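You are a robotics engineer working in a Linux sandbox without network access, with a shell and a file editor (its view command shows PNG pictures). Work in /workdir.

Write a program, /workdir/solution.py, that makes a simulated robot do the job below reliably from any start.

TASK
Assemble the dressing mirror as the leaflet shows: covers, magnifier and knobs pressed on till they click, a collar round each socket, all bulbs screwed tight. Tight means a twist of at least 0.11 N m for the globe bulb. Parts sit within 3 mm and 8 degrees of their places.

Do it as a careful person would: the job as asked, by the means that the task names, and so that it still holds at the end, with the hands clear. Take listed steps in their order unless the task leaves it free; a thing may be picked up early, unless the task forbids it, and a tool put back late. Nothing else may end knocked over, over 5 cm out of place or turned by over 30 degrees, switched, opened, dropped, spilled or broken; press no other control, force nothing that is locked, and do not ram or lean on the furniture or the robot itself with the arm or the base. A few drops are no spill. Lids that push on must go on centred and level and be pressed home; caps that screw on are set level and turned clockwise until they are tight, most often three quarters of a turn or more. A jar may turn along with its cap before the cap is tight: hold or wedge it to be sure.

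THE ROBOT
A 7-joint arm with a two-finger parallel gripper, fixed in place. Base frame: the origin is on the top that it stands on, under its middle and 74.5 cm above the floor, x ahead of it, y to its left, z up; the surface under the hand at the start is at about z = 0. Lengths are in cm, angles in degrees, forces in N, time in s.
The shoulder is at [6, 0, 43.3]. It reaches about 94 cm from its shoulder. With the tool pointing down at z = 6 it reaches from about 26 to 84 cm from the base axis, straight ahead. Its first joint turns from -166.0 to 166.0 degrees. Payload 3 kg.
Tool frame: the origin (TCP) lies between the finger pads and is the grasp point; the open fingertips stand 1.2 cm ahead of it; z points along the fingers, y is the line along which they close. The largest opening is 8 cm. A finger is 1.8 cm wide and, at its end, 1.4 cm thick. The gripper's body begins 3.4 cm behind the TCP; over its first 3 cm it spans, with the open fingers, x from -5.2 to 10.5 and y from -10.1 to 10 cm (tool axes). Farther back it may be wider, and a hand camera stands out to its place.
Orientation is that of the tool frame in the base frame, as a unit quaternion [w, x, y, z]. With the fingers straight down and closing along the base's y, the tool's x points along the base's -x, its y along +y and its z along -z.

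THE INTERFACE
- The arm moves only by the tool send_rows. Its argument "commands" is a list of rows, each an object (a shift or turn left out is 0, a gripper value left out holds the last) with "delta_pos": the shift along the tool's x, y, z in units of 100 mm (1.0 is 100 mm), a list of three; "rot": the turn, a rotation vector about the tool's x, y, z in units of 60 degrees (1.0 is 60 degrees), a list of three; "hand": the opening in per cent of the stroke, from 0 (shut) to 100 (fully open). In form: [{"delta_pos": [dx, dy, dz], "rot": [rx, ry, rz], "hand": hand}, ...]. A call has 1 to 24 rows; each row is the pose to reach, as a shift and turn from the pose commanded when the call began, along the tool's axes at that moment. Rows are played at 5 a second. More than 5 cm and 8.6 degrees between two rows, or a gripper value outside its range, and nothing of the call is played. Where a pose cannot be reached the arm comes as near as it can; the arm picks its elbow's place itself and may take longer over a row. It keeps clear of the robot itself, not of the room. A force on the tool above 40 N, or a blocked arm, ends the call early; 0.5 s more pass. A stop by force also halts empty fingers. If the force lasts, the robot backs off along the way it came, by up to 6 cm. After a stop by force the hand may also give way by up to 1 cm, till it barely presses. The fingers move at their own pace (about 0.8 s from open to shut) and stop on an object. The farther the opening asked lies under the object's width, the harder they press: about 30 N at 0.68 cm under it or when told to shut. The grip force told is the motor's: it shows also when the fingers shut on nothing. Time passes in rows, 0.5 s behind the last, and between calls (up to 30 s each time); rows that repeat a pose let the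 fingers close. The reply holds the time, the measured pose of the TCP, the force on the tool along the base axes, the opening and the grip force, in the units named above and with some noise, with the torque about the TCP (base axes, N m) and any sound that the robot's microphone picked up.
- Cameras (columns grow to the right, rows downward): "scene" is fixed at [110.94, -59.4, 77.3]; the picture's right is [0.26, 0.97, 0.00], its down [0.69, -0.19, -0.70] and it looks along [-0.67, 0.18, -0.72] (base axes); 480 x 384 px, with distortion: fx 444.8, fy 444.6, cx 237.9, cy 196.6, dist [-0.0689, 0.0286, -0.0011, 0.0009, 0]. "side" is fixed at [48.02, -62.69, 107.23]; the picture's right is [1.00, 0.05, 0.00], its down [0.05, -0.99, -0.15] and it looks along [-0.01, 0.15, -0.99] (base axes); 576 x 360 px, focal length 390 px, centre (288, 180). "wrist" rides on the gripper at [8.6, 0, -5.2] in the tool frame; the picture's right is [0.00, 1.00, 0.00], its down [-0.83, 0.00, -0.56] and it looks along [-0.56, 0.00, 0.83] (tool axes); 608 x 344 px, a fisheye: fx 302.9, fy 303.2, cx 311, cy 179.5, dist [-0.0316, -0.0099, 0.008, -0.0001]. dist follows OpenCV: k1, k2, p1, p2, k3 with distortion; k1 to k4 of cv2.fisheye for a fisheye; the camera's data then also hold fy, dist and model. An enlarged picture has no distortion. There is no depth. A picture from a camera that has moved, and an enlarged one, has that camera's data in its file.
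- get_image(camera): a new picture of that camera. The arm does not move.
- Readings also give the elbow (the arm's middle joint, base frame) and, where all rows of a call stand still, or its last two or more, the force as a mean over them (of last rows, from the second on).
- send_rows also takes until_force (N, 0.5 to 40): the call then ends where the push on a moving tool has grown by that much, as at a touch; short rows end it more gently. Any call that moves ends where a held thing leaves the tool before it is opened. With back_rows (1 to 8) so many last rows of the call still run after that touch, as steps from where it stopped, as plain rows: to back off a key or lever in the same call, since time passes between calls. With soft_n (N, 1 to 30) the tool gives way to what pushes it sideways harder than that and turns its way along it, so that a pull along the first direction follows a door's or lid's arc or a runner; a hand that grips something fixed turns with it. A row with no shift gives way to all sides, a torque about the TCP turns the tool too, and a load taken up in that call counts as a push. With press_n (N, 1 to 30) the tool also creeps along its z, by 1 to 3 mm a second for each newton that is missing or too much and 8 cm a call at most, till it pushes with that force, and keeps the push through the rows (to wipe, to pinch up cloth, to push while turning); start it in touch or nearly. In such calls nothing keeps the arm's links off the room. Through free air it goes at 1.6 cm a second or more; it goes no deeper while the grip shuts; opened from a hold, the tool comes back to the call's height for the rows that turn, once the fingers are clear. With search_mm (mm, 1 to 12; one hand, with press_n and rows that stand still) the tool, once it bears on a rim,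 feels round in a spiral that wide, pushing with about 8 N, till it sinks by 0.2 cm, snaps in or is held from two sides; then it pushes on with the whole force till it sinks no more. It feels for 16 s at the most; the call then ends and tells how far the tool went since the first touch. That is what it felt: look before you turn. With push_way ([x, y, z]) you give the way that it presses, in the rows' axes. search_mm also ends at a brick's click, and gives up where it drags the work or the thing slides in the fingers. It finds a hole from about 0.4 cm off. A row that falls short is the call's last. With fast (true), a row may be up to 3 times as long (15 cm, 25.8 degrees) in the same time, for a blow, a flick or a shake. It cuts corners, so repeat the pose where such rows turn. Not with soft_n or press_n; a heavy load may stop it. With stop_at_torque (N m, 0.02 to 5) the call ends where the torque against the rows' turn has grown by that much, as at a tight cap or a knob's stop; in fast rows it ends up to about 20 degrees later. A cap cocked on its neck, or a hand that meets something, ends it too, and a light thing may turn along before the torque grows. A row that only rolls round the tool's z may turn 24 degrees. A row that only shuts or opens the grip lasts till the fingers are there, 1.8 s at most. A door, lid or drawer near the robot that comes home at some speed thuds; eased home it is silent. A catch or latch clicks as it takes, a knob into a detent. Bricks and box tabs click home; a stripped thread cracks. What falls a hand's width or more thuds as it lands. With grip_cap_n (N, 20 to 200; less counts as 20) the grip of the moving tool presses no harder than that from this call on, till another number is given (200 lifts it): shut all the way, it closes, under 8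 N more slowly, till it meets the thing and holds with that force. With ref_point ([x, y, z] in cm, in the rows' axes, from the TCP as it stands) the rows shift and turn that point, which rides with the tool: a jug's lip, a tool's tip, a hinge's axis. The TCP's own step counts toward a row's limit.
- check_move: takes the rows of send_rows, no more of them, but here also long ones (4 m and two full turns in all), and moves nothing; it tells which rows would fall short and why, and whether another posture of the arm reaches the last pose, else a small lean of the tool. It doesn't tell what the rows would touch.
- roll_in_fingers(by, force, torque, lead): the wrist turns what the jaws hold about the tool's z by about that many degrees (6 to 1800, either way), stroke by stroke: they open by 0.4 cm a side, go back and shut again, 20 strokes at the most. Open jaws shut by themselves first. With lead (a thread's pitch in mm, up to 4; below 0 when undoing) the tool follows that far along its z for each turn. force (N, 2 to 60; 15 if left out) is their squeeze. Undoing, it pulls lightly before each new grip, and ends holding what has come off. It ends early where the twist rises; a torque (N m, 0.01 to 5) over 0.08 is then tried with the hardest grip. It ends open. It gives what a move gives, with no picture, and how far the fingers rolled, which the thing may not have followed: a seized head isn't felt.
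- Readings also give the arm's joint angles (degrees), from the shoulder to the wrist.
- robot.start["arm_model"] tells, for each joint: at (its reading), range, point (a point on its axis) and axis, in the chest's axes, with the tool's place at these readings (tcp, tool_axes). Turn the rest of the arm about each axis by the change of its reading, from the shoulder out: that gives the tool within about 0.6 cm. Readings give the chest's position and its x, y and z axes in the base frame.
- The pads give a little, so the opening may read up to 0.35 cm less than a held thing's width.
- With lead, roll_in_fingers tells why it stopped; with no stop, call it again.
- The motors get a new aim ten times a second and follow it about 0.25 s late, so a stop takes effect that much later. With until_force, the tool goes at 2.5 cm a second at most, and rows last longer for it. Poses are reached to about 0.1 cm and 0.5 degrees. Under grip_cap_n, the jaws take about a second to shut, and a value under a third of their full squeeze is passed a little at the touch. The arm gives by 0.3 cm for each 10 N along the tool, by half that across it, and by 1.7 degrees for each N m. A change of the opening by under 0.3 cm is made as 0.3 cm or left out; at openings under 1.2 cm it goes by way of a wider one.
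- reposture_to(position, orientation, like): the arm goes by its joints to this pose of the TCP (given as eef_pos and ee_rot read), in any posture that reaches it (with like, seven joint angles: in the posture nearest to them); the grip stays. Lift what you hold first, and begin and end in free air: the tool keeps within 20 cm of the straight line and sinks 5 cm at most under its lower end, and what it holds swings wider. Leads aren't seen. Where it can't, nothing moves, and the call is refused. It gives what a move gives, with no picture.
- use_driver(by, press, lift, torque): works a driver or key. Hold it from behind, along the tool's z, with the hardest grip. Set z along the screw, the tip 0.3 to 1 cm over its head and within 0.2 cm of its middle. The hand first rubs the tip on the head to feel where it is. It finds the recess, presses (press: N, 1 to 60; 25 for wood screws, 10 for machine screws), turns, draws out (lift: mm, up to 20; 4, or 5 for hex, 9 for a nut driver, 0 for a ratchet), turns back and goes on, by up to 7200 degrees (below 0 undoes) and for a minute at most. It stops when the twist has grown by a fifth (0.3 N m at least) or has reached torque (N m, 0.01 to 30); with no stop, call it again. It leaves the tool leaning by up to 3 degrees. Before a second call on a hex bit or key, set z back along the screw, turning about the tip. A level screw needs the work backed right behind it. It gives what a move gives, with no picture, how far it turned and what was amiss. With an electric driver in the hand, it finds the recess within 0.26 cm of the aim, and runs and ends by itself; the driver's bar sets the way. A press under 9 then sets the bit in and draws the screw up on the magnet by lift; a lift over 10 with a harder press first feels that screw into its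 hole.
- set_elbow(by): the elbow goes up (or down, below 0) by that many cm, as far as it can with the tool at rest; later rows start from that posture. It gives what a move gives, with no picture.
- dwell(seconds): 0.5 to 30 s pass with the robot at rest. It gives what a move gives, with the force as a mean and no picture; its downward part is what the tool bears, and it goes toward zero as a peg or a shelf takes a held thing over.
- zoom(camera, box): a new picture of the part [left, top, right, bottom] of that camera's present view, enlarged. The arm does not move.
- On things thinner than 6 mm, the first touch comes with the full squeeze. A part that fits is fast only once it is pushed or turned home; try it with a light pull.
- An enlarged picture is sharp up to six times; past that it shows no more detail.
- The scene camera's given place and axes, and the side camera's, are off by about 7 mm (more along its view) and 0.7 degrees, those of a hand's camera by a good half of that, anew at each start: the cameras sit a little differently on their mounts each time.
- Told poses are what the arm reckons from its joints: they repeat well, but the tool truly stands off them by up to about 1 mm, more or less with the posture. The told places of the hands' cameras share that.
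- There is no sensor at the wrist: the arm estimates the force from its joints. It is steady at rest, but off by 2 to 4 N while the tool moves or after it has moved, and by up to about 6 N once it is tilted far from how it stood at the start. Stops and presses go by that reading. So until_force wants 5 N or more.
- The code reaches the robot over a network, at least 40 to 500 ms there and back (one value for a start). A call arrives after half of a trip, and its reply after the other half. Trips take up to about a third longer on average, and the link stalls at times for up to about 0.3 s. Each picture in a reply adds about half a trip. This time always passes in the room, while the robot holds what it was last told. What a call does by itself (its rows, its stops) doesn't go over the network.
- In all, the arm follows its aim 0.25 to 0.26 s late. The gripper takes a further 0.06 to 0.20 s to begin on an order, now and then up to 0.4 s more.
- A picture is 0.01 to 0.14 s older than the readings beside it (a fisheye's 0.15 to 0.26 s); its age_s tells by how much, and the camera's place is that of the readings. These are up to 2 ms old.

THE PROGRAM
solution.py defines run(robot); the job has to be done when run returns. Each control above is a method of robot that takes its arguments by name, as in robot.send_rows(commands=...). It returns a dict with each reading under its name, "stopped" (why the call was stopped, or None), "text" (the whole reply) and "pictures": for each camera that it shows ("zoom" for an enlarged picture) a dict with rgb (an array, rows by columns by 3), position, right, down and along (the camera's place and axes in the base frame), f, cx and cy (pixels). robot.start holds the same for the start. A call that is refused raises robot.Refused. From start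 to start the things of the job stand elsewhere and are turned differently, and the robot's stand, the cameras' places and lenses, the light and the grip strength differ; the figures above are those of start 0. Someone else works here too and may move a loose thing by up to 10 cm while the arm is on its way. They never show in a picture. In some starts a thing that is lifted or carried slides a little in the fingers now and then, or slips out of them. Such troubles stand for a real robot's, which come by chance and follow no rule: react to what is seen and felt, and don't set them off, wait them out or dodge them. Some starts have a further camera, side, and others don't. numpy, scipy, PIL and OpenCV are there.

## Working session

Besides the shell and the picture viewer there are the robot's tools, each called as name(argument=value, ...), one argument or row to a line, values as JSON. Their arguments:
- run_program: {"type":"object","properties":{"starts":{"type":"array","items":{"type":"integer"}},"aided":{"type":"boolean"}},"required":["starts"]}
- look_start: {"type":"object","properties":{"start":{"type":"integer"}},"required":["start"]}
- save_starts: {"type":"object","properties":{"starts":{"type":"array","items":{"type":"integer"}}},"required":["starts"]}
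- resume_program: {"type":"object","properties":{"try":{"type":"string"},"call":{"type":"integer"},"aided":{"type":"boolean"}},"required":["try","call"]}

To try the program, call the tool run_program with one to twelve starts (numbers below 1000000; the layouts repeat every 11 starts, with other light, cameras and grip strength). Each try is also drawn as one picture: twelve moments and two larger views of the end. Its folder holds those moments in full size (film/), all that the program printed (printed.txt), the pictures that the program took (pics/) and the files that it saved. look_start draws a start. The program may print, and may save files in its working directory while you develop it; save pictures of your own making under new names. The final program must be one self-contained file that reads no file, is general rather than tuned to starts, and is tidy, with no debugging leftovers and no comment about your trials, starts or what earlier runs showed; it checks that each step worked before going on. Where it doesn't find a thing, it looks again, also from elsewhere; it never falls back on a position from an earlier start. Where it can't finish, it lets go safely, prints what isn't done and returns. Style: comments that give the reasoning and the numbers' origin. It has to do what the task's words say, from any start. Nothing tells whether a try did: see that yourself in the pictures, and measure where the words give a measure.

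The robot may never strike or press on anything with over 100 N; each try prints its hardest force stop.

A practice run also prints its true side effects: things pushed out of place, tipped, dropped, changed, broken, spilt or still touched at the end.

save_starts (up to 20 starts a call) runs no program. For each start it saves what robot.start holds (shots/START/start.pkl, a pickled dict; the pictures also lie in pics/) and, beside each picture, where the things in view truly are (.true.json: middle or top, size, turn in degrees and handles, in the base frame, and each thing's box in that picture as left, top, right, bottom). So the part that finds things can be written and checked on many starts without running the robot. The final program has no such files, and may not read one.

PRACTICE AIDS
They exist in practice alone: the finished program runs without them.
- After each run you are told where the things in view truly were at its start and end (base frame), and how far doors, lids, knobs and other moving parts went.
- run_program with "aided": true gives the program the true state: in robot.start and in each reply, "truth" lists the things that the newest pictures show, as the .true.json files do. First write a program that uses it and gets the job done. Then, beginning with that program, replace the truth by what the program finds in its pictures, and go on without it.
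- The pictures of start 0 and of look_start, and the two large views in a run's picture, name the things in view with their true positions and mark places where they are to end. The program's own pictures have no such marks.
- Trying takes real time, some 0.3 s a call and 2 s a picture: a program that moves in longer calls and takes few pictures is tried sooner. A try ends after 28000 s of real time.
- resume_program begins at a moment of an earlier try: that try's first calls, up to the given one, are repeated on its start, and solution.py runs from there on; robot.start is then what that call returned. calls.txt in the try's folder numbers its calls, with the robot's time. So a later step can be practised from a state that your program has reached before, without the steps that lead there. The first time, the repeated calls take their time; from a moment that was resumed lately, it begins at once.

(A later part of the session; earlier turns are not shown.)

View /tmp/scenes.png

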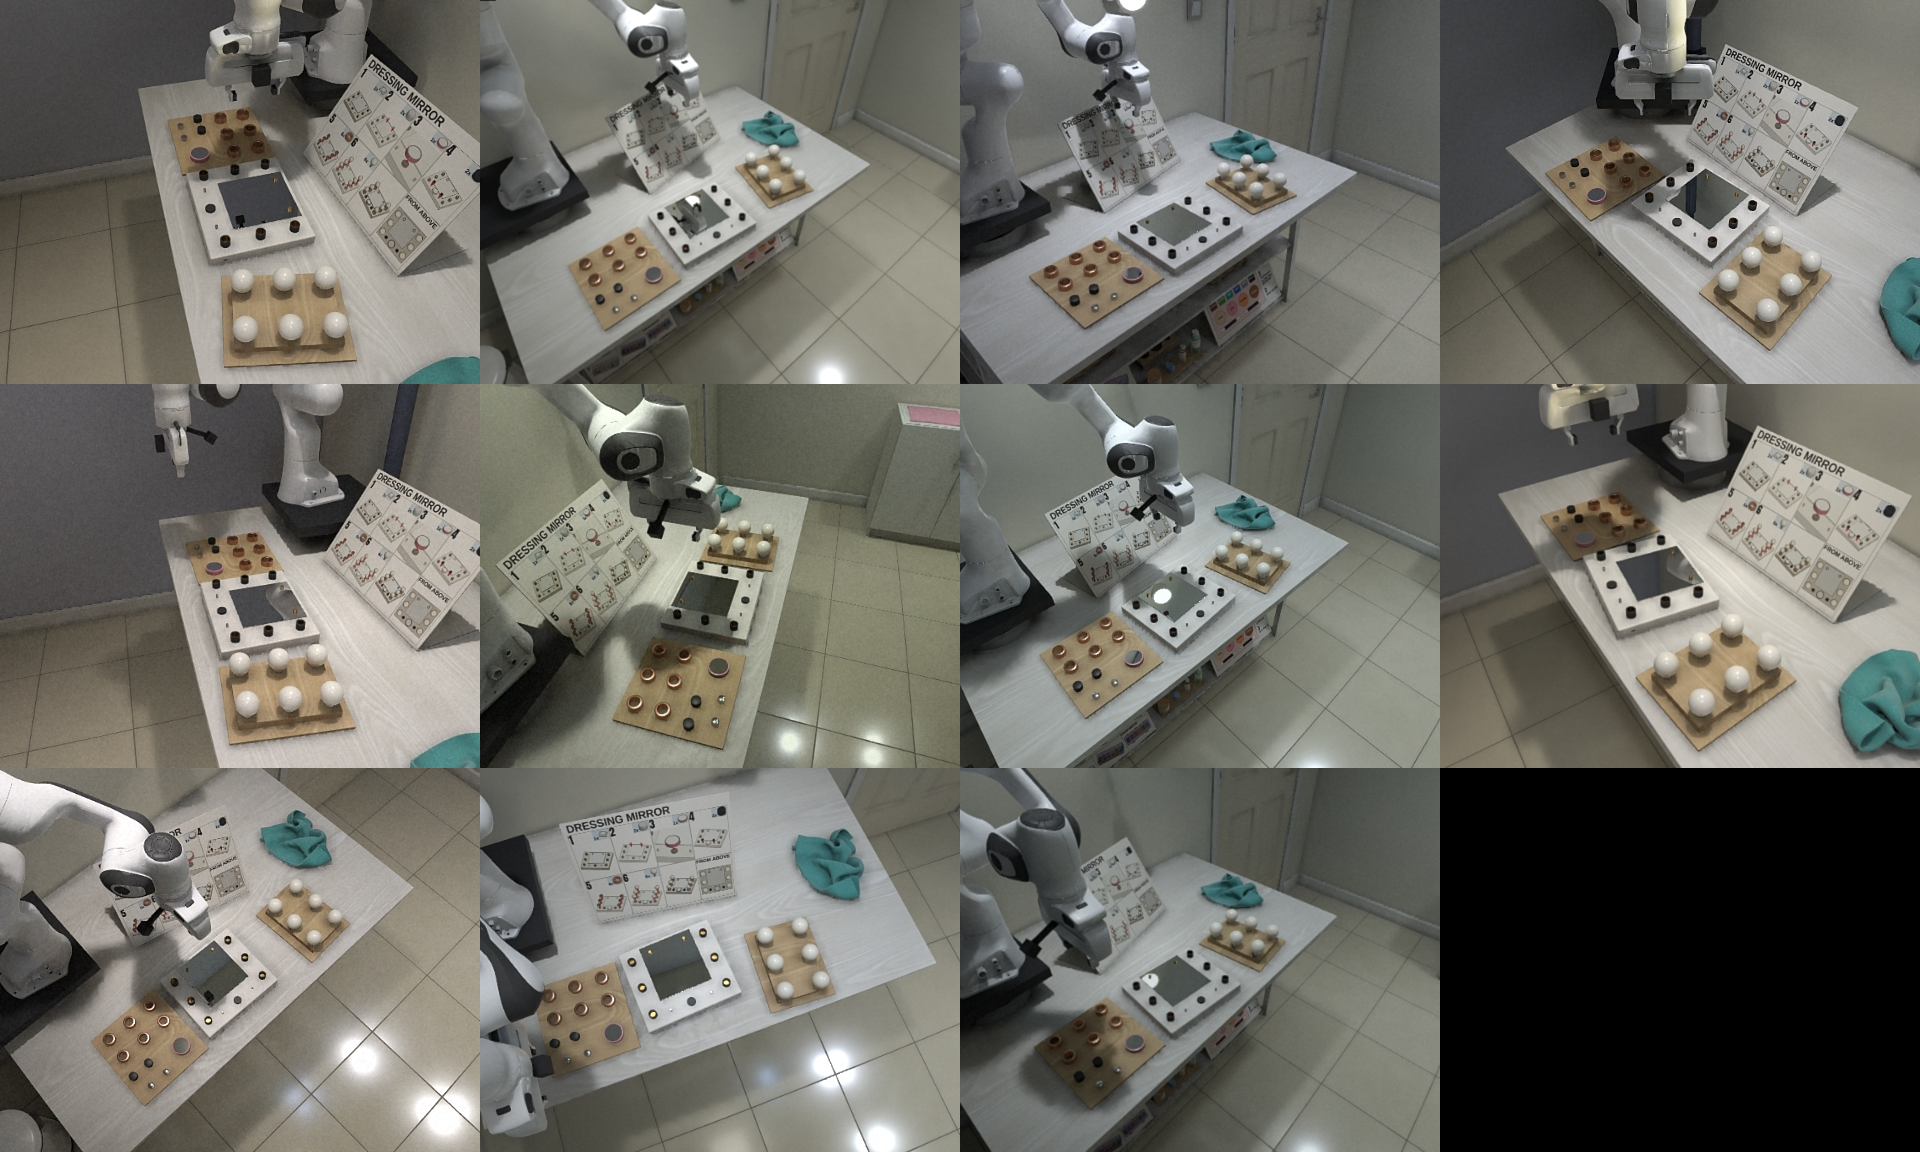

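View /tmp/wrists.png

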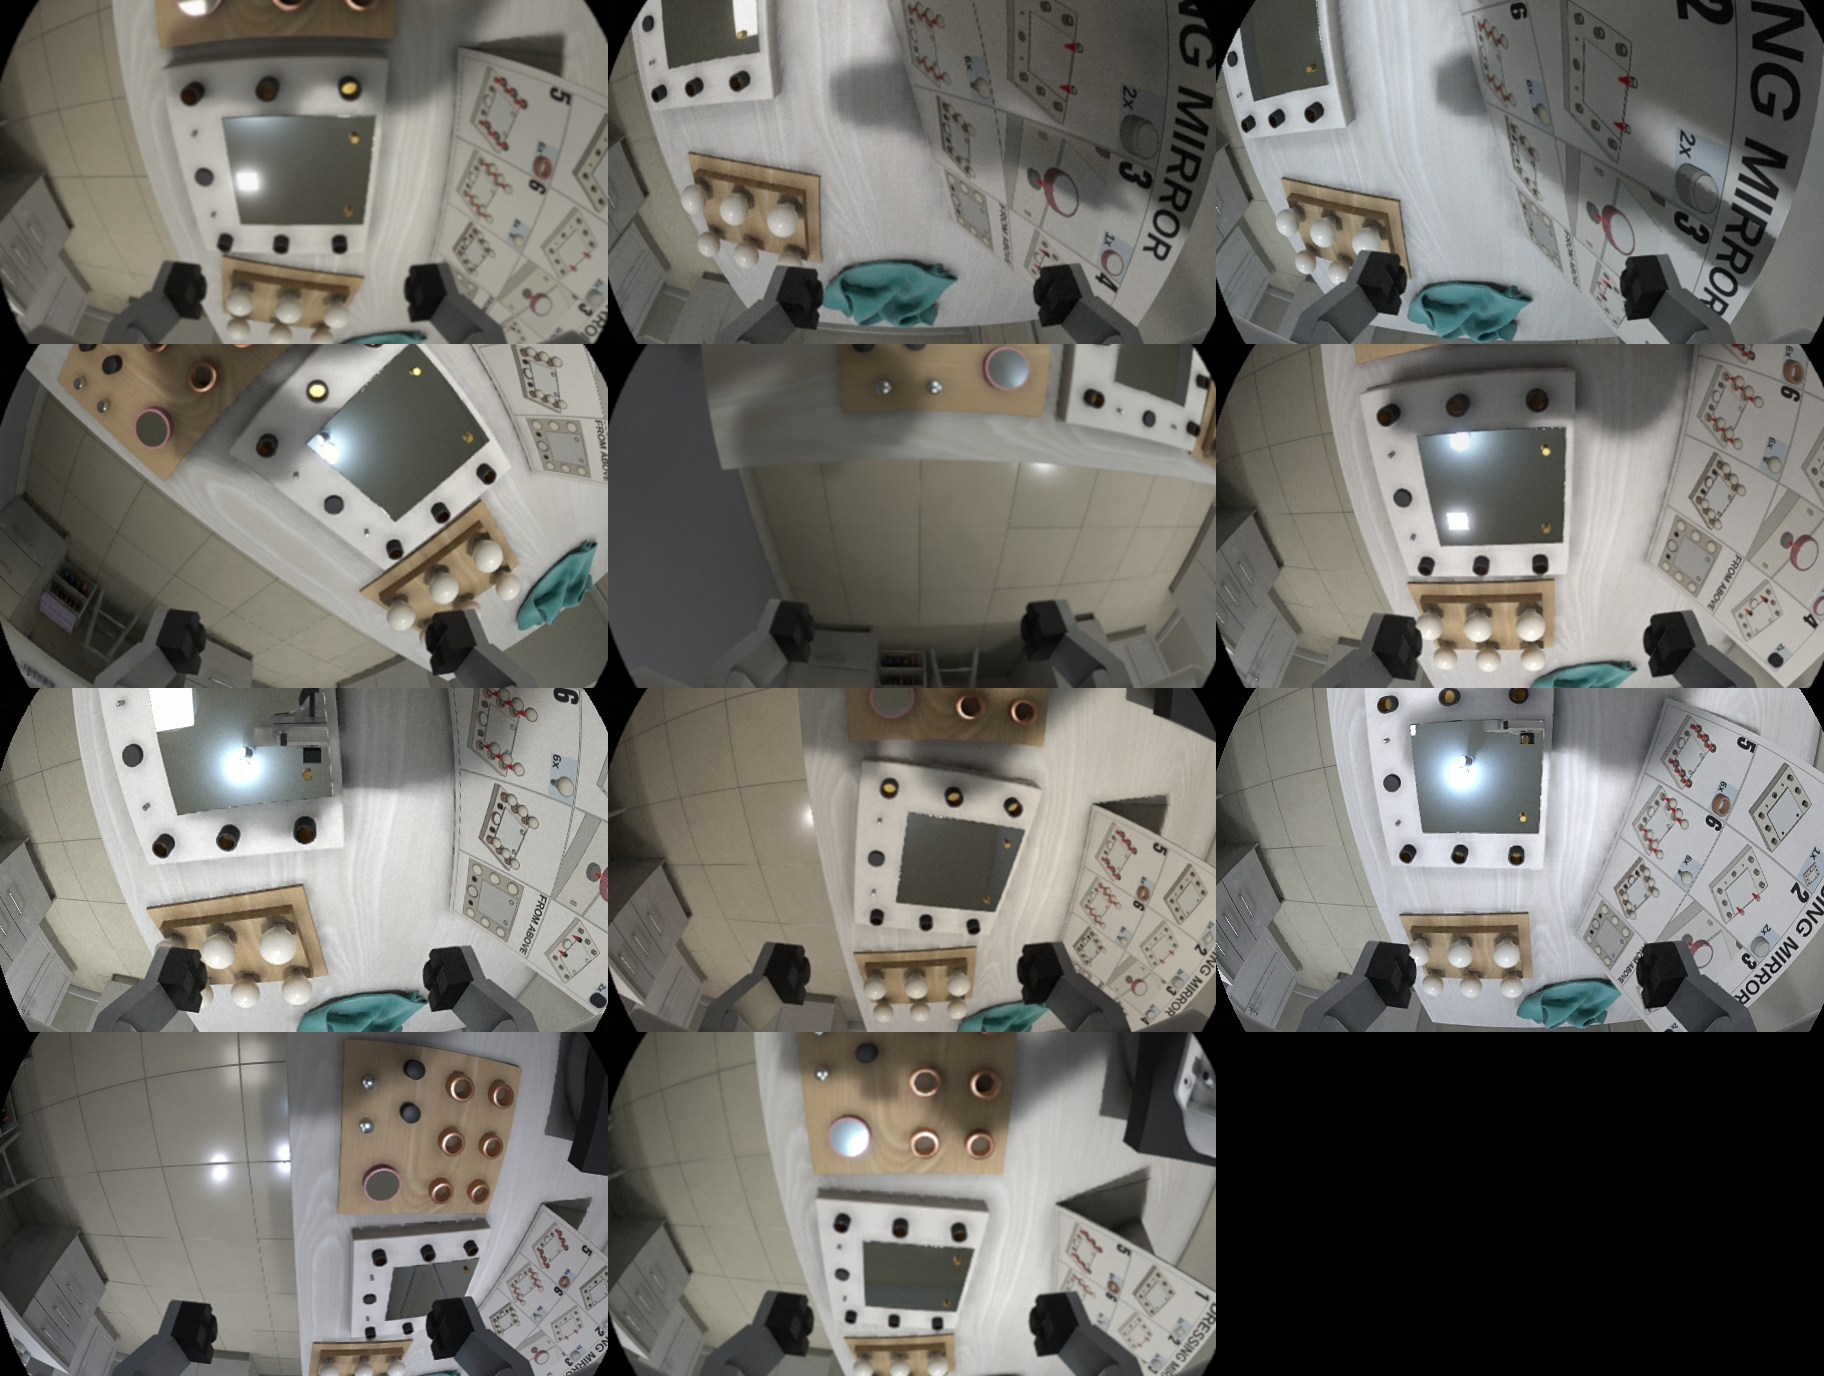

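View /tmp/sides.png

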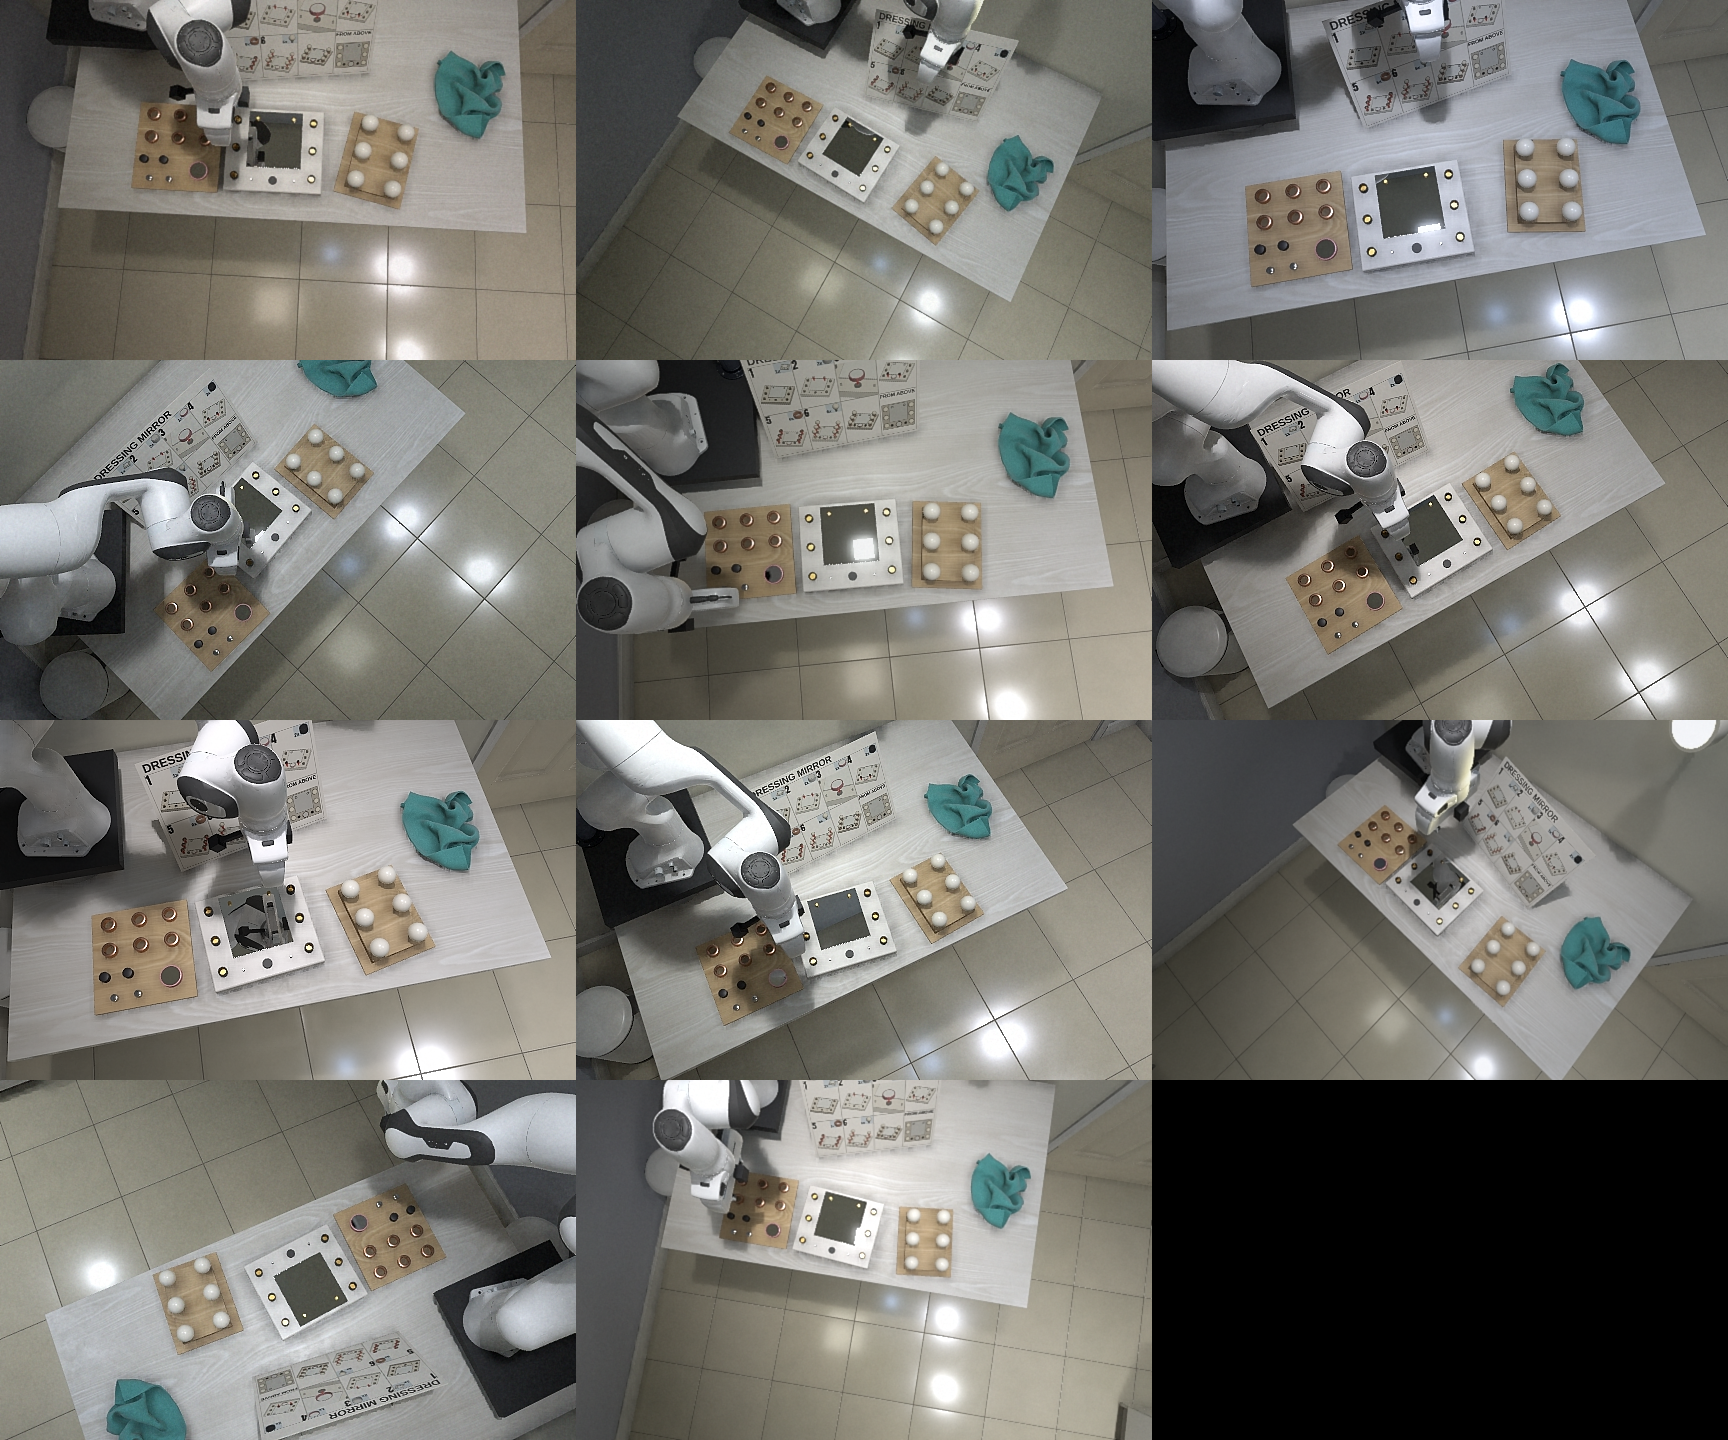

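```bash
cd /workdir; cat > solution.py <<'EOF'
import numpy as np
from PIL import Image
def run(robot):
    print(robot.start.get("truth"))
    n=0
    for box in ([75,20,260,160],[78,45,168,110],[160,35,260,105],[90,95,180,155],[170,85,260,150],[135,145,270,270],[50,180,165,290],[260,140,360,240]):
        r=robot.zoom(camera="scene",box=box)
        print(r["text"])
        p=r["pictures"]["zoom"]
        print({k:(v if k!='rgb' else v.shape) for k,v in p.items()})
        Image.fromarray(p["rgb"]).save(f"z{n}.png"); n+=1
EOF
```

```text
(no output)
```

run_program(
  starts=[9],
  aided=true,
)

```text
start 9: the program ran to its end; ended at 2 s after 8 calls; force stops 0; side effects: none; picture: runs/002_start9/film.png
truly, at the start (base frame, cm): dressing mirror frame middle [43.8, -31.1, 2.3], turned 4.0 degrees; socket collar middle [8.5, -31.3, 1.6], turned 0.0 degrees; socket collar middle [16.0, -31.3, 1.6], turned 0.0 degrees; socket collar middle [23.5, -31.3, 1.6], turned 0.0 degrees; socket collar middle [8.5, -24.7, 1.6], turned 0.0 degrees; socket collar middle [16.0, -24.7, 1.6], turned 0.0 degrees; socket collar middle [23.5, -24.7, 1.6], turned 0.0 degrees; globe bulb middle [68.2, -45.8, 4.5], turned -3.0 degrees; globe bulb middle [78.2, -46.4, 4.5], turned -3.0 degrees; globe bulb middle [68.7, -37.8, 4.5], turned -3.0 degrees; globe bulb middle [78.6, -38.4, 4.5], turned -3.0 degrees; globe bulb middle [69.1, -29.8, 4.5], turned -3.0 degrees; globe bulb middle [79.1, -30.5, 4.5], turned -3.0 degrees; dimmer knob middle [7.0, -37.7, 1.6], turned 0.0 degrees; dimmer knob middle [12.5, -37.7, 1.6], turned 0.0 degrees; screw cover middle [9.0, -43.0, 1.4], turned 0.0 degrees
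truly, at the end (base frame, cm): dressing mirror frame middle [43.8, -31.1, 2.3], turned 4.0 degrees; socket collar middle [8.5, -31.3, 1.6], turned 0.0 degrees; socket collar middle [16.0, -31.3, 1.6], turned 0.0 degrees; socket collar middle [23.5, -31.3, 1.6], turned 0.0 degrees; socket collar middle [8.5, -24.7, 1.6], turned 0.0 degrees; socket collar middle [16.0, -24.7, 1.6], turned 0.0 degrees; socket collar middle [23.5, -24.7, 1.6], turned 0.0 degrees; globe bulb middle [68.2, -45.8, 4.5], turned -3.0 degrees; globe bulb middle [78.2, -46.4, 4.5], turned -3.0 degrees; globe bulb middle [68.7, -37.8, 4.5], turned -3.0 degrees; globe bulb middle [78.6, -38.4, 4.5], turned -3.0 degrees; globe bulb middle [69.1, -29.8, 4.5], turned -3.0 degrees; globe bulb middle [79.1, -30.5, 4.5], turned -3.0 degrees; dimmer knob middle [7.0, -37.7, 1.6], turned 0.0 degrees; dimmer knob middle [12.5, -37.7, 1.6], turned 0.0 degrees; screw cover middle [9.0, -43.0, 1.4], turned 0.0 degrees
, 'size': [1.8, 1.8, 1.2], 'yaw': 0.0, 'tilt': 0, 'foot_top_z': [0.8, 2.0]}]
2.54 times; it has an f, cx and cy of its own
{'position': array([ 42.31, -63.07, 105.53]), 'right': array([ 0.9351, -0.3543,  0.    ]), 'down': array([-0.3376, -0.8911, -0.3032]), 'along': array([ 0.1074,  0.2835, -0.9529]), 'f': 1013.0, 'cx': 423.3, 'cy': 467.7, 'age_s': 0.038, 'rgb': (384, 480, 3)}
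5.17 times; it has an f, cx and cy of its own
{'position': array([ 42.31, -63.07, 105.53]), 'right': array([ 0.9351, -0.3543,  0.    ]), 'down': array([-0.3376, -0.8911, -0.3032]), 'along': array([ 0.1074,  0.2835, -0.9529]), 'f': 2063.2, 'cx': 843.3, 'cy': 816.5, 'age_s': 0.038, 'rgb': (384, 480, 3)}
4.74 times; it has an f, cx and cy of its own
{'position': array([ 42.31, -63.07, 105.53]), 'right': array([ 0.9351, -0.3543,  0.    ]), 'down': array([-0.3376, -0.8911, -0.3032]), 'along': array([ 0.1074,  0.2835, -0.9529]), 'f': 1891.6, 'cx': 374.2, 'cy': 798.0, 'age_s': 0.049, 'rgb': (384, 480, 3)}
5.22 times; it has an f, cx and cy of its own
{'position': array([ 42.31, -63.07, 105.53]), 'right': array([ 0.9351, -0.3543,  0.    ]), 'down': array([-0.3376, -0.8911, -0.3032]), 'along': array([ 0.1074,  0.2835, -0.9529]), 'f': 2082.3, 'cx': 782.7, 'cy': 569.3, 'age_s': 0.026, 'rgb': (384, 480, 3)}
5.30 times; it has an f, cx and cy of its own
{'position': array([ 42.31, -63.07, 105.53]), 'right': array([ 0.9351, -0.3543,  0.    ]), 'down': array([-0.3376, -0.8911, -0.3032]), 'along': array([ 0.1074,  0.2835, -0.9529]), 'f': 2113.6, 'cx': 362.3, 'cy': 613.3, 'age_s': 0.046, 'rgb': (384, 480, 3)}
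3.05 times; it has an f, cx and cy of its own
{'position': array([ 42.31, -63.07, 105.53]), 'right': array([ 0.9351, -0.3543,  0.    ]), 'down': array([-0.3376, -0.8911, -0.3032]), 'along': array([ 0.1074,  0.2835, -0.9529]), 'f': 1215.9, 'cx': 349.0, 'cy': 158.1, 'age_s': 0.047, 'rgb': (384, 480, 3)}
3.43 times; it has an f, cx and cy of its own
{'position': array([ 42.31, -63.07, 105.53]), 'right': array([ 0.9351, -0.3543,  0.    ]), 'down': array([-0.3376, -0.8911, -0.3032]), 'along': array([ 0.1074,  0.2835, -0.9529]), 'f': 1366.3, 'cx': 693.4, 'cy': 57.3, 'age_s': 0.034, 'rgb': (384, 480, 3)}
3.81 times; it has an f, cx and cy of its own
{'position': array([ 42.31, -63.07, 105.53]), 'right': array([ 0.9351, -0.3543,  0.    ]), 'down': array([-0.3376, -0.8911, -0.3032]), 'along': array([ 0.1074,  0.2835, -0.9529]), 'f': 1519.6, 'cx': -36.3, 'cy': 217.0, 'age_s': 0.045, 'rgb': (384, 480, 3)}
```

```bash
cd /workdir; ls -R runs | head -70; cat runs/002_start9/calls.txt; cat > mont.py <<'EOF'
import sys
from PIL import Image, ImageDraw
def mont(files,out,cols=4,scale=1.0,label=True):
    ims=[Image.open(f).convert('RGB') if isinstance(f,str) else Image.fromarray(f) for f in files]
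    w=int(max(i.size[0] for i in ims)*scale); h=int(max(i.size[1] for i in ims)*scale)
    rows=(len(ims)+cols-1)//cols
    W=Image.new('RGB',(w*cols,h*rows))
    for k,im in enumerate(ims):
        im=im.resize((int(im.size[0]*scale),int(im.size[1]*scale)),Image.LANCZOS)
        if label and isinstance(files[k],str): ImageDraw.Draw(im).text((2,2),files[k].split('/')[-1],fill=(255,255,0))
        W.paste(im,(w*(k%cols),h*(k//cols)))
    W.save(out)
if __name__=='__main__':
    mont(sys.argv[4:],sys.argv[1],int(sys.argv[2]),float(sys.argv[3]))
EOF
python3 mont.py /tmp/m.png 3 1.2 runs/002_start9/z*.png
```

```text
runs:
002_start9

runs/002_start9:
calls.txt
film
film.png
pics
printed.txt
solution.py
z0.png
z1.png
z2.png
z3.png
z4.png
z5.png
z6.png
z7.png

runs/002_start9/film:
00_0s.png
01_0s.png
02_0s.png
03_0s.png
04_0s.png
05_0s.png
06_2s.png
07_2s.png
08_2s.png
09_2s.png
10_2s.png
11_2s.png

runs/002_start9/pics:
000_scene.json
000_scene.png
000_side.json
000_side.png
000_wrist.json
000_wrist.png
001_zoom.json
001_zoom.png
002_zoom.json
002_zoom.png
003_zoom.json
003_zoom.png
004_zoom.json
004_zoom.png
005_zoom.json
005_zoom.png
006_zoom.json
006_zoom.png
007_zoom.json
007_zoom.png
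008_zoom.json
008_zoom.png
1 0.1 s zoom
2 0.3 s zoom
3 0.5 s zoom
4 0.7 s zoom
5 0.9 s zoom
6 1.1 s zoom
7 1.3 s zoom
8 1.5 s zoom
```

View /tmp/m.png

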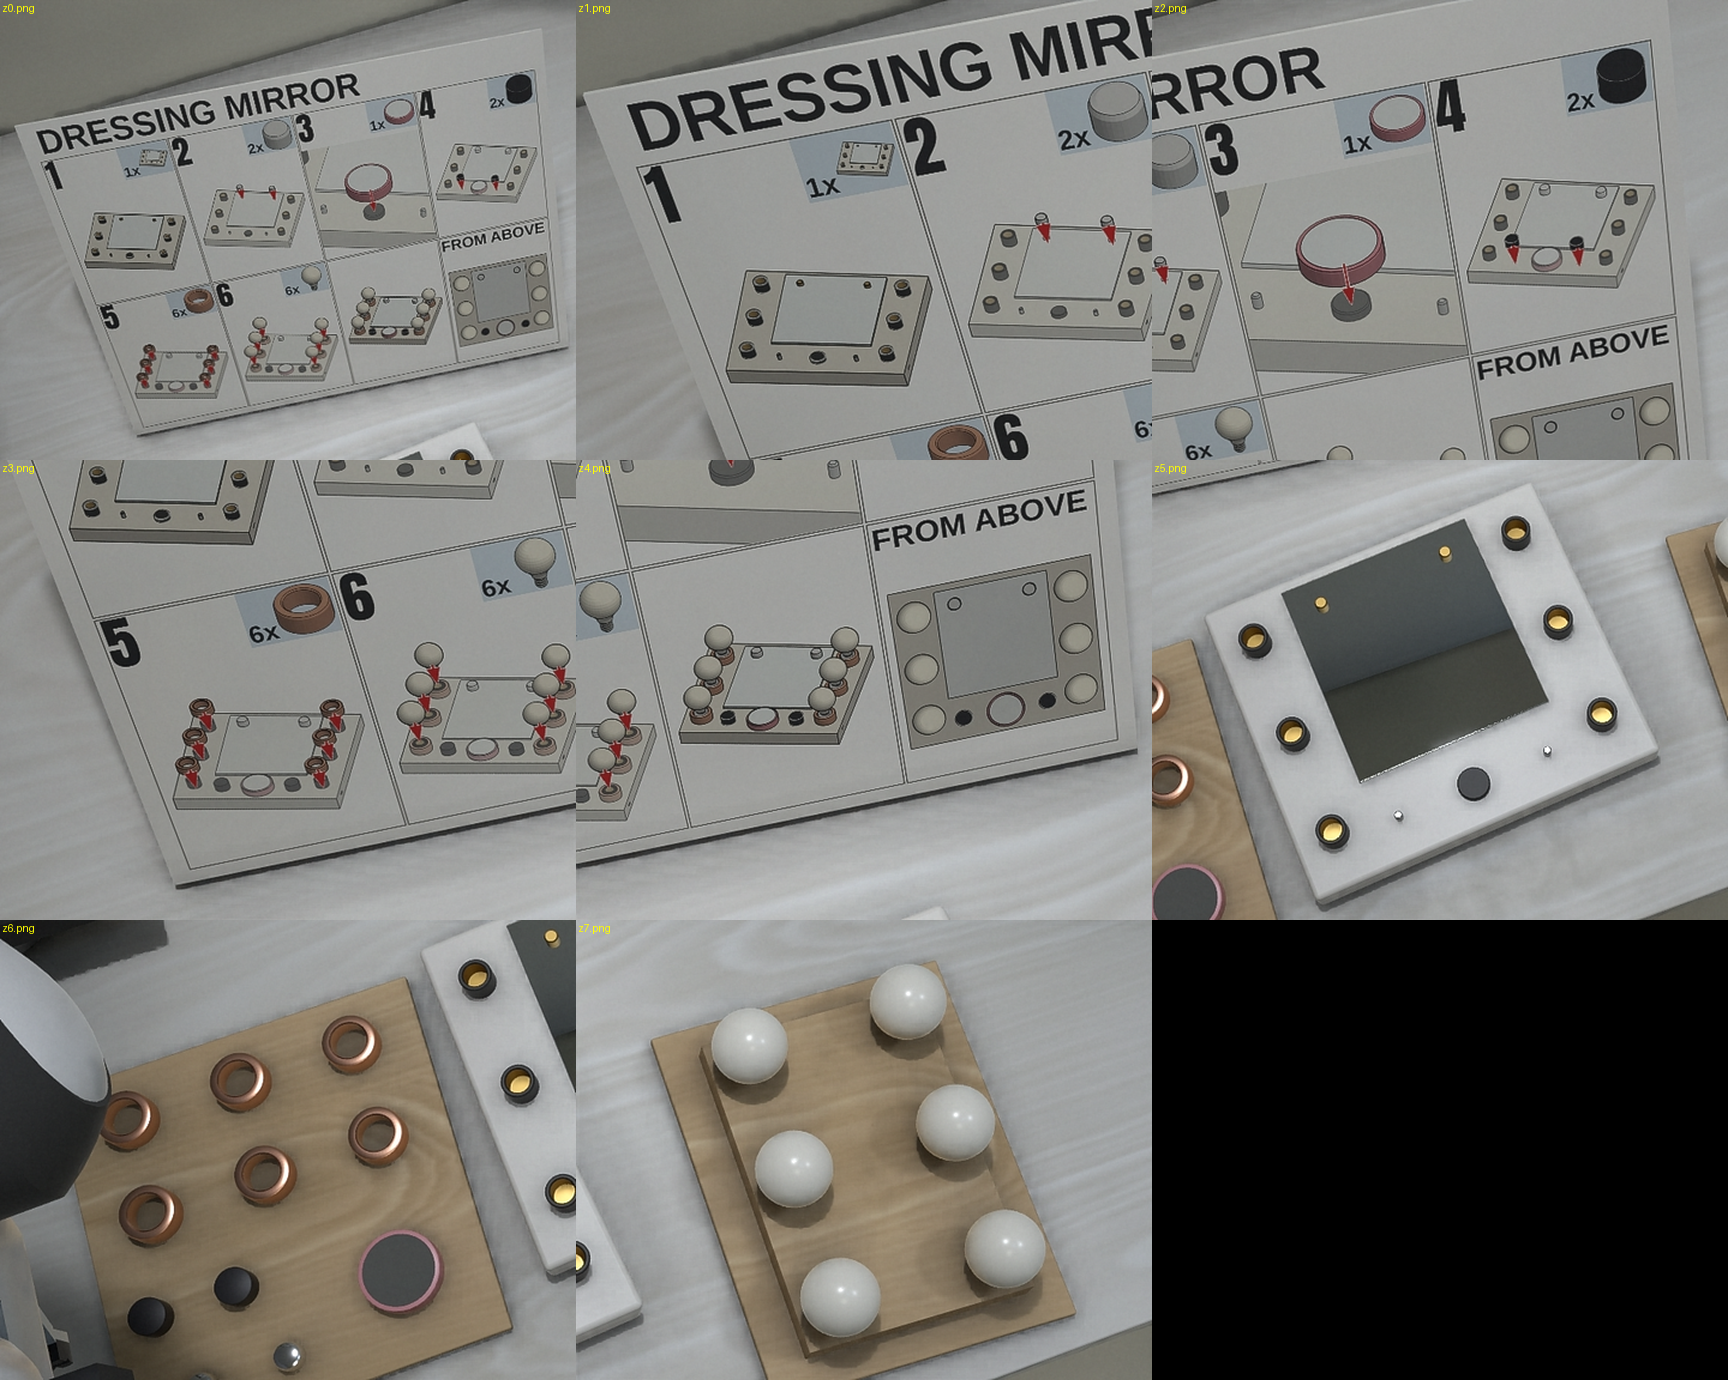

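```bash
cd /workdir; mkdir -p dev; cat > dev/base.py <<'EOF'
import math, pickle, time
import cv2
import numpy as np
from scipy.spatial.transform import Rotation as Rot

def Rz(a): return Rot.from_euler('z', a, degrees=True).as_matrix()
DOWN = np.diag([-1.0, 1.0, -1.0])
def down(yaw): return Rz(yaw) @ DOWN
SHOULDER = np.array([6.0, 0.0, 43.3])
def bearing(p): return math.degrees(math.atan2(p[1], p[0] - 6.0))

class Arm:
    def __init__(s, robot):
        s.r = robot; s.take(robot.start); s.log = []
    def take(s, r):
        s.last = r
        if 'eef_pos' in r:
            s.p = np.array(r['eef_pos'], float)
            w, x, y, z = r['ee_rot']
            s.R = Rot.from_quat([x, y, z, w]).as_matrix()
            s.q = np.array(r['joint angles']); s.width = r['width']
        return r
    def row(s, p, R, hand=None):
        d = {'delta_pos': (s.R.T @ (np.asarray(p) - s.p) / 10).tolist(),
             'rot': (Rot.from_matrix(s.R.T @ R).as_rotvec(degrees=True) / 60).tolist()}
        if hand is not None: d['hand'] = float(np.clip(hand / 8 * 100, 0, 100))
        return d
    def move(s, p, R=None, hand=None, step=4.0, turn=8.0, **kw):
        p = np.asarray(p, float); R = s.R if R is None else R
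        while True:
            rv = Rot.from_matrix(R @ s.R.T).as_rotvec()
            n = max(1, math.ceil(np.linalg.norm(p - s.p) / step), math.ceil(np.degrees(np.linalg.norm(rv)) / turn))
            rows = [s.row(s.p + (p - s.p) * k / n, Rot.from_rotvec(rv * k / n).as_matrix() @ s.R, hand) for k in range(1, min(n, 24) + 1)]
            r = s.take(s.r.send_rows(commands=rows, **kw))
            if n <= 24 or r['stopped']: return r
    def hold(s, hand=None, n=1, **kw):
        rows = [({} if hand is None else {'hand': hand / 8 * 100})] * n
        return s.take(s.r.send_rows(commands=rows, **kw))
    def say(s, tag):
        r = s.last
        print(tag, 't', r.get('t'), 'p', r.get('eef_pos'), 'F', r.get('force'), 'T', r.get('ft_torque'), 'w', r.get('width'), 'ff', r.get('finger_force'), 'stop', r.get('stopped'),
              [l for l in r['text'].split('\n') if l.split(':')[0] not in ('t','eef_pos','ee_rot','force','ft_torque','width','finger_force','joint angles','elbow','chest position','chest axes')])

def project(pic, P):
    P = np.atleast_2d(P) - pic['position']
    x, y, z = P @ pic['right'], P @ pic['down'], P @ pic['along']
    m = pic.get('model'); k = pic.get('dist')
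    if m == 'fisheye':
        r = np.hypot(x, y) + 1e-12; t = np.arctan2(r, z)
        d = t * (1 + k[0]*t**2 + k[1]*t**4 + k[2]*t**6 + k[3]*t**8)
        a, b = x / r * d, y / r * d
    else:
        a, b = x / z, y / z
        if m == 'radial':
            r2 = a*a + b*b; g = 1 + k[0]*r2 + k[1]*r2**2 + k[4]*r2**3
            a, b = a*g + 2*k[2]*a*b + k[3]*(r2 + 2*a*a), b*g + k[2]*(r2 + 2*b*b) + 2*k[3]*a*b
    return np.stack([pic['cx'] + pic['f'] * a, pic['cy'] + pic.get('fy', pic['f']) * b], -1)
EOF
cat dev/base.py > solution.py; cat >> solution.py <<'EOF'
def run(robot):
    a=Arm(robot); shots=[]
    def keep(tag,r,name):
        p=r['pictures'][name]; p=dict(p); p['tag']=tag; p['tcp']=a.p.copy(); p['R']=a.R.copy(); p['q']=a.q.copy(); shots.append(p); return p
    def look(tag,pts=(),rad=2.5):
        r=robot.get_image(camera='wrist'); w=keep(tag,r,'wrist')
        for k,P in enumerate(pts):
            u=project(w,np.array(P))[0]; h=303*rad/np.linalg.norm(np.array(P)-w['position'])
            box=[max(0,u[0]-h*1.77),max(0,u[1]-h),min(608,u[0]+h*1.77),min(344,u[1]+h)]
            try:
                r=robot.zoom(camera='wrist',box=[int(b) for b in box]); keep(f'{tag}_{k}',r,'zoom')
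            except robot.Refused as e: print('refused',e)
    t0=time.time()
    F=np.array([43.8,-31.1,0]); Rf=Rz(4)
    r=a.move([40,-35,30],down(0)); print(r['text']); print(list(r), list(r['pictures']), time.time()-t0)
    r=a.move([40,-35,30],down(0)); a.say('again')
    r=robot.get_image(camera='wrist'); print(r['text'],list(r))
    for yaw in (0,-90,90,45):
        c=F+Rz(yaw)@np.array([-6,0,0])+[0,0,22]
        a.move(c,down(yaw)); a.say(f'yaw{yaw}'); print(a.q, c)
        look(f'F{yaw}',[F+Rf@np.array(v) for v in ([-10.8,0,4],[10.8,0,4],[0,-8.5,3],[0,8,3])],4.5)
    a.move([20,-36,18],down(0)); a.say('parts')
    look('P0',[[23.5,-31.3,1.6],[22,-41,1.5],[14.5,-43,1.4],[12.5,-37.7,1.6]],2.5)
    a.move([14,-42,7],down(0)); a.say('parts')
    look('P1',[[22,-41,1.5],[14.5,-43,1.4],[12.5,-37.7,1.6]],2.5)
    a.move([30,-40,18],down(0)); a.move([62,-38,16],down(0)); a.say('bulbs')
    look('B0',[[68.7,-37.8,4.5],[69.1,-29.8,4.5],[78.2,-46.4,4.5]],4.5)
    pickle.dump(shots,open('shots.pkl','wb'))
    print(time.time()-t0)
EOF
```

```text
(no output)
```

run_program(
  starts=[9],
)

```text
start 9: the program ran to its end; ended at 22 s after 44 calls; force stops 0; side effects: none; picture: runs/003_start9/film.png
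truly, at the start (base frame, cm): dressing mirror frame middle [43.8, -31.1, 2.3], turned 4.0 degrees; socket collar middle [8.5, -31.3, 1.6], turned 0.0 degrees; socket collar middle [16.0, -31.3, 1.6], turned 0.0 degrees; socket collar middle [23.5, -31.3, 1.6], turned 0.0 degrees; socket collar middle [8.5, -24.7, 1.6], turned 0.0 degrees; socket collar middle [16.0, -24.7, 1.6], turned 0.0 degrees; socket collar middle [23.5, -24.7, 1.6], turned 0.0 degrees; globe bulb middle [68.2, -45.8, 4.5], turned -3.0 degrees; globe bulb middle [78.2, -46.4, 4.5], turned -3.0 degrees; globe bulb middle [68.7, -37.8, 4.5], turned -3.0 degrees; globe bulb middle [78.6, -38.4, 4.5], turned -3.0 degrees; globe bulb middle [69.1, -29.8, 4.5], turned -3.0 degrees; globe bulb middle [79.1, -30.5, 4.5], turned -3.0 degrees; dimmer knob middle [7.0, -37.7, 1.6], turned 0.0 degrees; dimmer knob middle [12.5, -37.7, 1.6], turned 0.0 degrees; screw cover middle [9.0, -43.0, 1.4], turned 0.0 degrees
truly, at the end (base frame, cm): dressing mirror frame middle [43.8, -31.1, 2.3], turned 4.0 degrees; socket collar middle [8.5, -31.3, 1.6], turned 0.0 degrees; socket collar middle [16.0, -31.3, 1.6], turned 0.0 degrees; socket collar middle [23.5, -31.3, 1.6], turned 0.0 degrees; socket collar middle [8.5, -24.7, 1.6], turned 0.0 degrees; socket collar middle [16.0, -24.7, 1.6], turned 0.0 degrees; socket collar middle [23.5, -24.7, 1.6], turned 0.0 degrees; globe bulb middle [68.2, -45.8, 4.5], turned -3.0 degrees; globe bulb middle [78.2, -46.4, 4.5], turned -3.0 degrees; globe bulb middle [68.7, -37.8, 4.5], turned -3.0 degrees; globe bulb middle [78.6, -38.4, 4.5], turned -3.0 degrees; globe bulb middle [69.1, -29.8, 4.5], turned -3.0 degrees; globe bulb middle [79.1, -30.5, 4.5],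 turned -3.0 degrees; dimmer knob middle [7.0, -37.7, 1.6], turned 0.0 degrees; dimmer knob middle [12.5, -37.7, 1.6], turned 0.0 degrees; screw cover middle [9.0, -43.0, 1.4], turned 0.0 degrees
.6270012855529785
again t 4.5 p [40.09, -34.92, 29.98] F [1.1, 0.5, 0.0] T [-0.07, 0.2, 0.06] w 8.0 ff 0.2 stop None ["joints allow a turn about the tool's z of: [160.0, -160.0]"]
taken ['stopped', 'text', 'taken', 'pictures']
yaw0 t 5.8 p [37.76, -31.06, 22.07] F [1.2, 1.1, 1.3] T [-0.13, 0.22, 0.07] w 8.0 ff 0.1 stop None ["joints allow a turn about the tool's z of: [160.0, -170.0]"]
[-59.    6.4  14.1 148.2  -3.7  25.6 -41.7] [ 37.8 -31.1  22. ]
yaw-90 t 9.4 p [43.83, -25.16, 22.0] F [-1.2, 1.4, 0.2] T [-0.22, 0.0, 0.02] w 8.0 ff 0.1 stop None ["joints allow a turn about the tool's z of: [60.0, -310.0]"]
[-46.6   7.8  12.5 146.2  -3.9  26.3  59.5] [ 43.8 -25.1  22. ]
yaw90 t 14.8 p [43.71, -33.04, 21.99] F [0.6, 0.6, 0.8] T [0.05, 0.12, -0.05] w 8.0 ff 0.0 stop None ['out of reach, approached as far as the arm can: row 16 (row 16: joint 7 at its end (1 is at the shoulder); short by 0.5 cm and 7.0 degrees)', "joints allow a turn about the tool's z of: [0.0, -330.0]"]
[ 39.7  78.3 -85.6 130.4  83.9  79.3 118.6] [ 43.8 -37.1  22. ]
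yaw45 t 17.0 p [43.81, -33.05, 21.97] F [-0.8, 0.7, -1.8] T [0.0, -0.06, -0.09] w 8.0 ff 0.0 stop None ['out of reach, approached as far as the arm can: row 1 (row 1: joint 7 at its end (1 is at the shoulder); short by 0.3 cm and 7.0 degrees)', "joints allow a turn about the tool's z of: [0.0, -330.0]"]
[ 40.1  86.3 -88.1 130.1  88.5  86.3 118.9] [ 39.55735931 -35.34264069  22.        ]
parts t 18.5 p [43.81, -33.05, 21.97] F [-0.8, 0.7, -2.0] T [-0.01, -0.05, -0.09] w 8.0 ff 0.0 stop None ['out of reach, approached as far as the arm can: row 1 (row 1: joint 7 at its end (1 is at the shoulder); short by 1.3 cm and 8.0 degrees)', "joints allow a turn about the tool's z of: [0.0, -330.0]"]
parts t 19.9 p [43.8, -33.05, 21.97] F [-0.7, 0.7, -1.9] T [0.0, -0.04, -0.1] w 8.0 ff 0.0 stop None ['out of reach, approached as far as the arm can: row 1 (row 1: joint 7 at its end (1 is at the shoulder); short by 1.8 cm and 8.0 degrees)', "joints allow a turn about the tool's z of: [0.0, -330.0]"]
bulbs t 22.0 p [43.8, -33.05, 21.97] F [-0.7, 0.9, -1.9] T [-0.02, -0.05, -0.1] w 8.0 ff 0.1 stop None ['out of reach, approached as far as the arm can: row 1 (row 1: joint 7 at its end (1 is at the shoulder); short by 1.0 cm and 8.0 degrees)', "joints allow a turn about the tool's z of: [0.0, -330.0]"]
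refused -109 is not a number from 0 to 344
refused -54 is not a number from 0 to 344
refused -214 is not a number from 0 to 344
33.251750469207764
```

```bash
cd /workdir; head -c 1500 runs/003_start9/printed.txt; python3 mont.py /tmp/m.png 3 1.0 $(ls runs/003_start9/pics/*.png | sed -n 4,12p)
```

```text
t: 2.9
eef_pos: [39.95, -35.04, 29.99]
ee_rot: [0.0, 0.0, 1.0, 0.0]
force: [0.1, 0.8, -0.1]
ft_torque: [-0.15, 0.11, 0.06]
width: 8.0
finger_force: 0.1
joint angles: [-60.8, 1.3, 14.9, 138.6, -0.5, 40.2, -45.5]
elbow: [12.1, -6.51, 74.73]
joints allow a turn about the tool's z of: [160.0, -160.0]
chest position: [0.0, 0.01, 43.3]
chest axes: [[1.0, 0.0, 0.0], [0.0, 1.0, 0.0], [0.0, 0.0, 1.0]]
['stopped', 'text', 't', 'eef_pos', 'ee_rot', 'force', 'ft_torque', 'width', 'finger_force', 'joint angles', 'elbow', "joints allow a turn about the tool's z of", 'chest position', 'chest axes', 'pictures'] [] 1.6270012855529785
again t 4.5 p [40.09, -34.92, 29.98] F [1.1, 0.5, 0.0] T [-0.07, 0.2, 0.06] w 8.0 ff 0.2 stop None ["joints allow a turn about the tool's z of: [160.0, -160.0]"]
taken ['stopped', 'text', 'taken', 'pictures']
yaw0 t 5.8 p [37.76, -31.06, 22.07] F [1.2, 1.1, 1.3] T [-0.13, 0.22, 0.07] w 8.0 ff 0.1 stop None ["joints allow a turn about the tool's z of: [160.0, -170.0]"]
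[-59.    6.4  14.1 148.2  -3.7  25.6 -41.7] [ 37.8 -31.1  22. ]
yaw-90 t 9.4 p [43.83, -25.16, 22.0] F [-1.2, 1.4, 0.2] T [-0.22, 0.0, 0.02] w 8.0 ff 0.1 stop None ["joints allow a turn about the tool's z of: [60.0, -310.0]"]
[-46.6   7.8  12.5 146.2  -3.9  26.3  59.5] [ 43.8 -25.1  22. ]
yaw90 t 14.8 p [43.71, -33.04, 21.99] F [0.6, 0.6, 0.8] T [0.05, 0.12, -0.05] w 8.0 ff 0.0 stop None ['out of reach, approached as far as the arm can: row 16 (row 16: joint 7 at its end (1 is at the shoulder); shor
```

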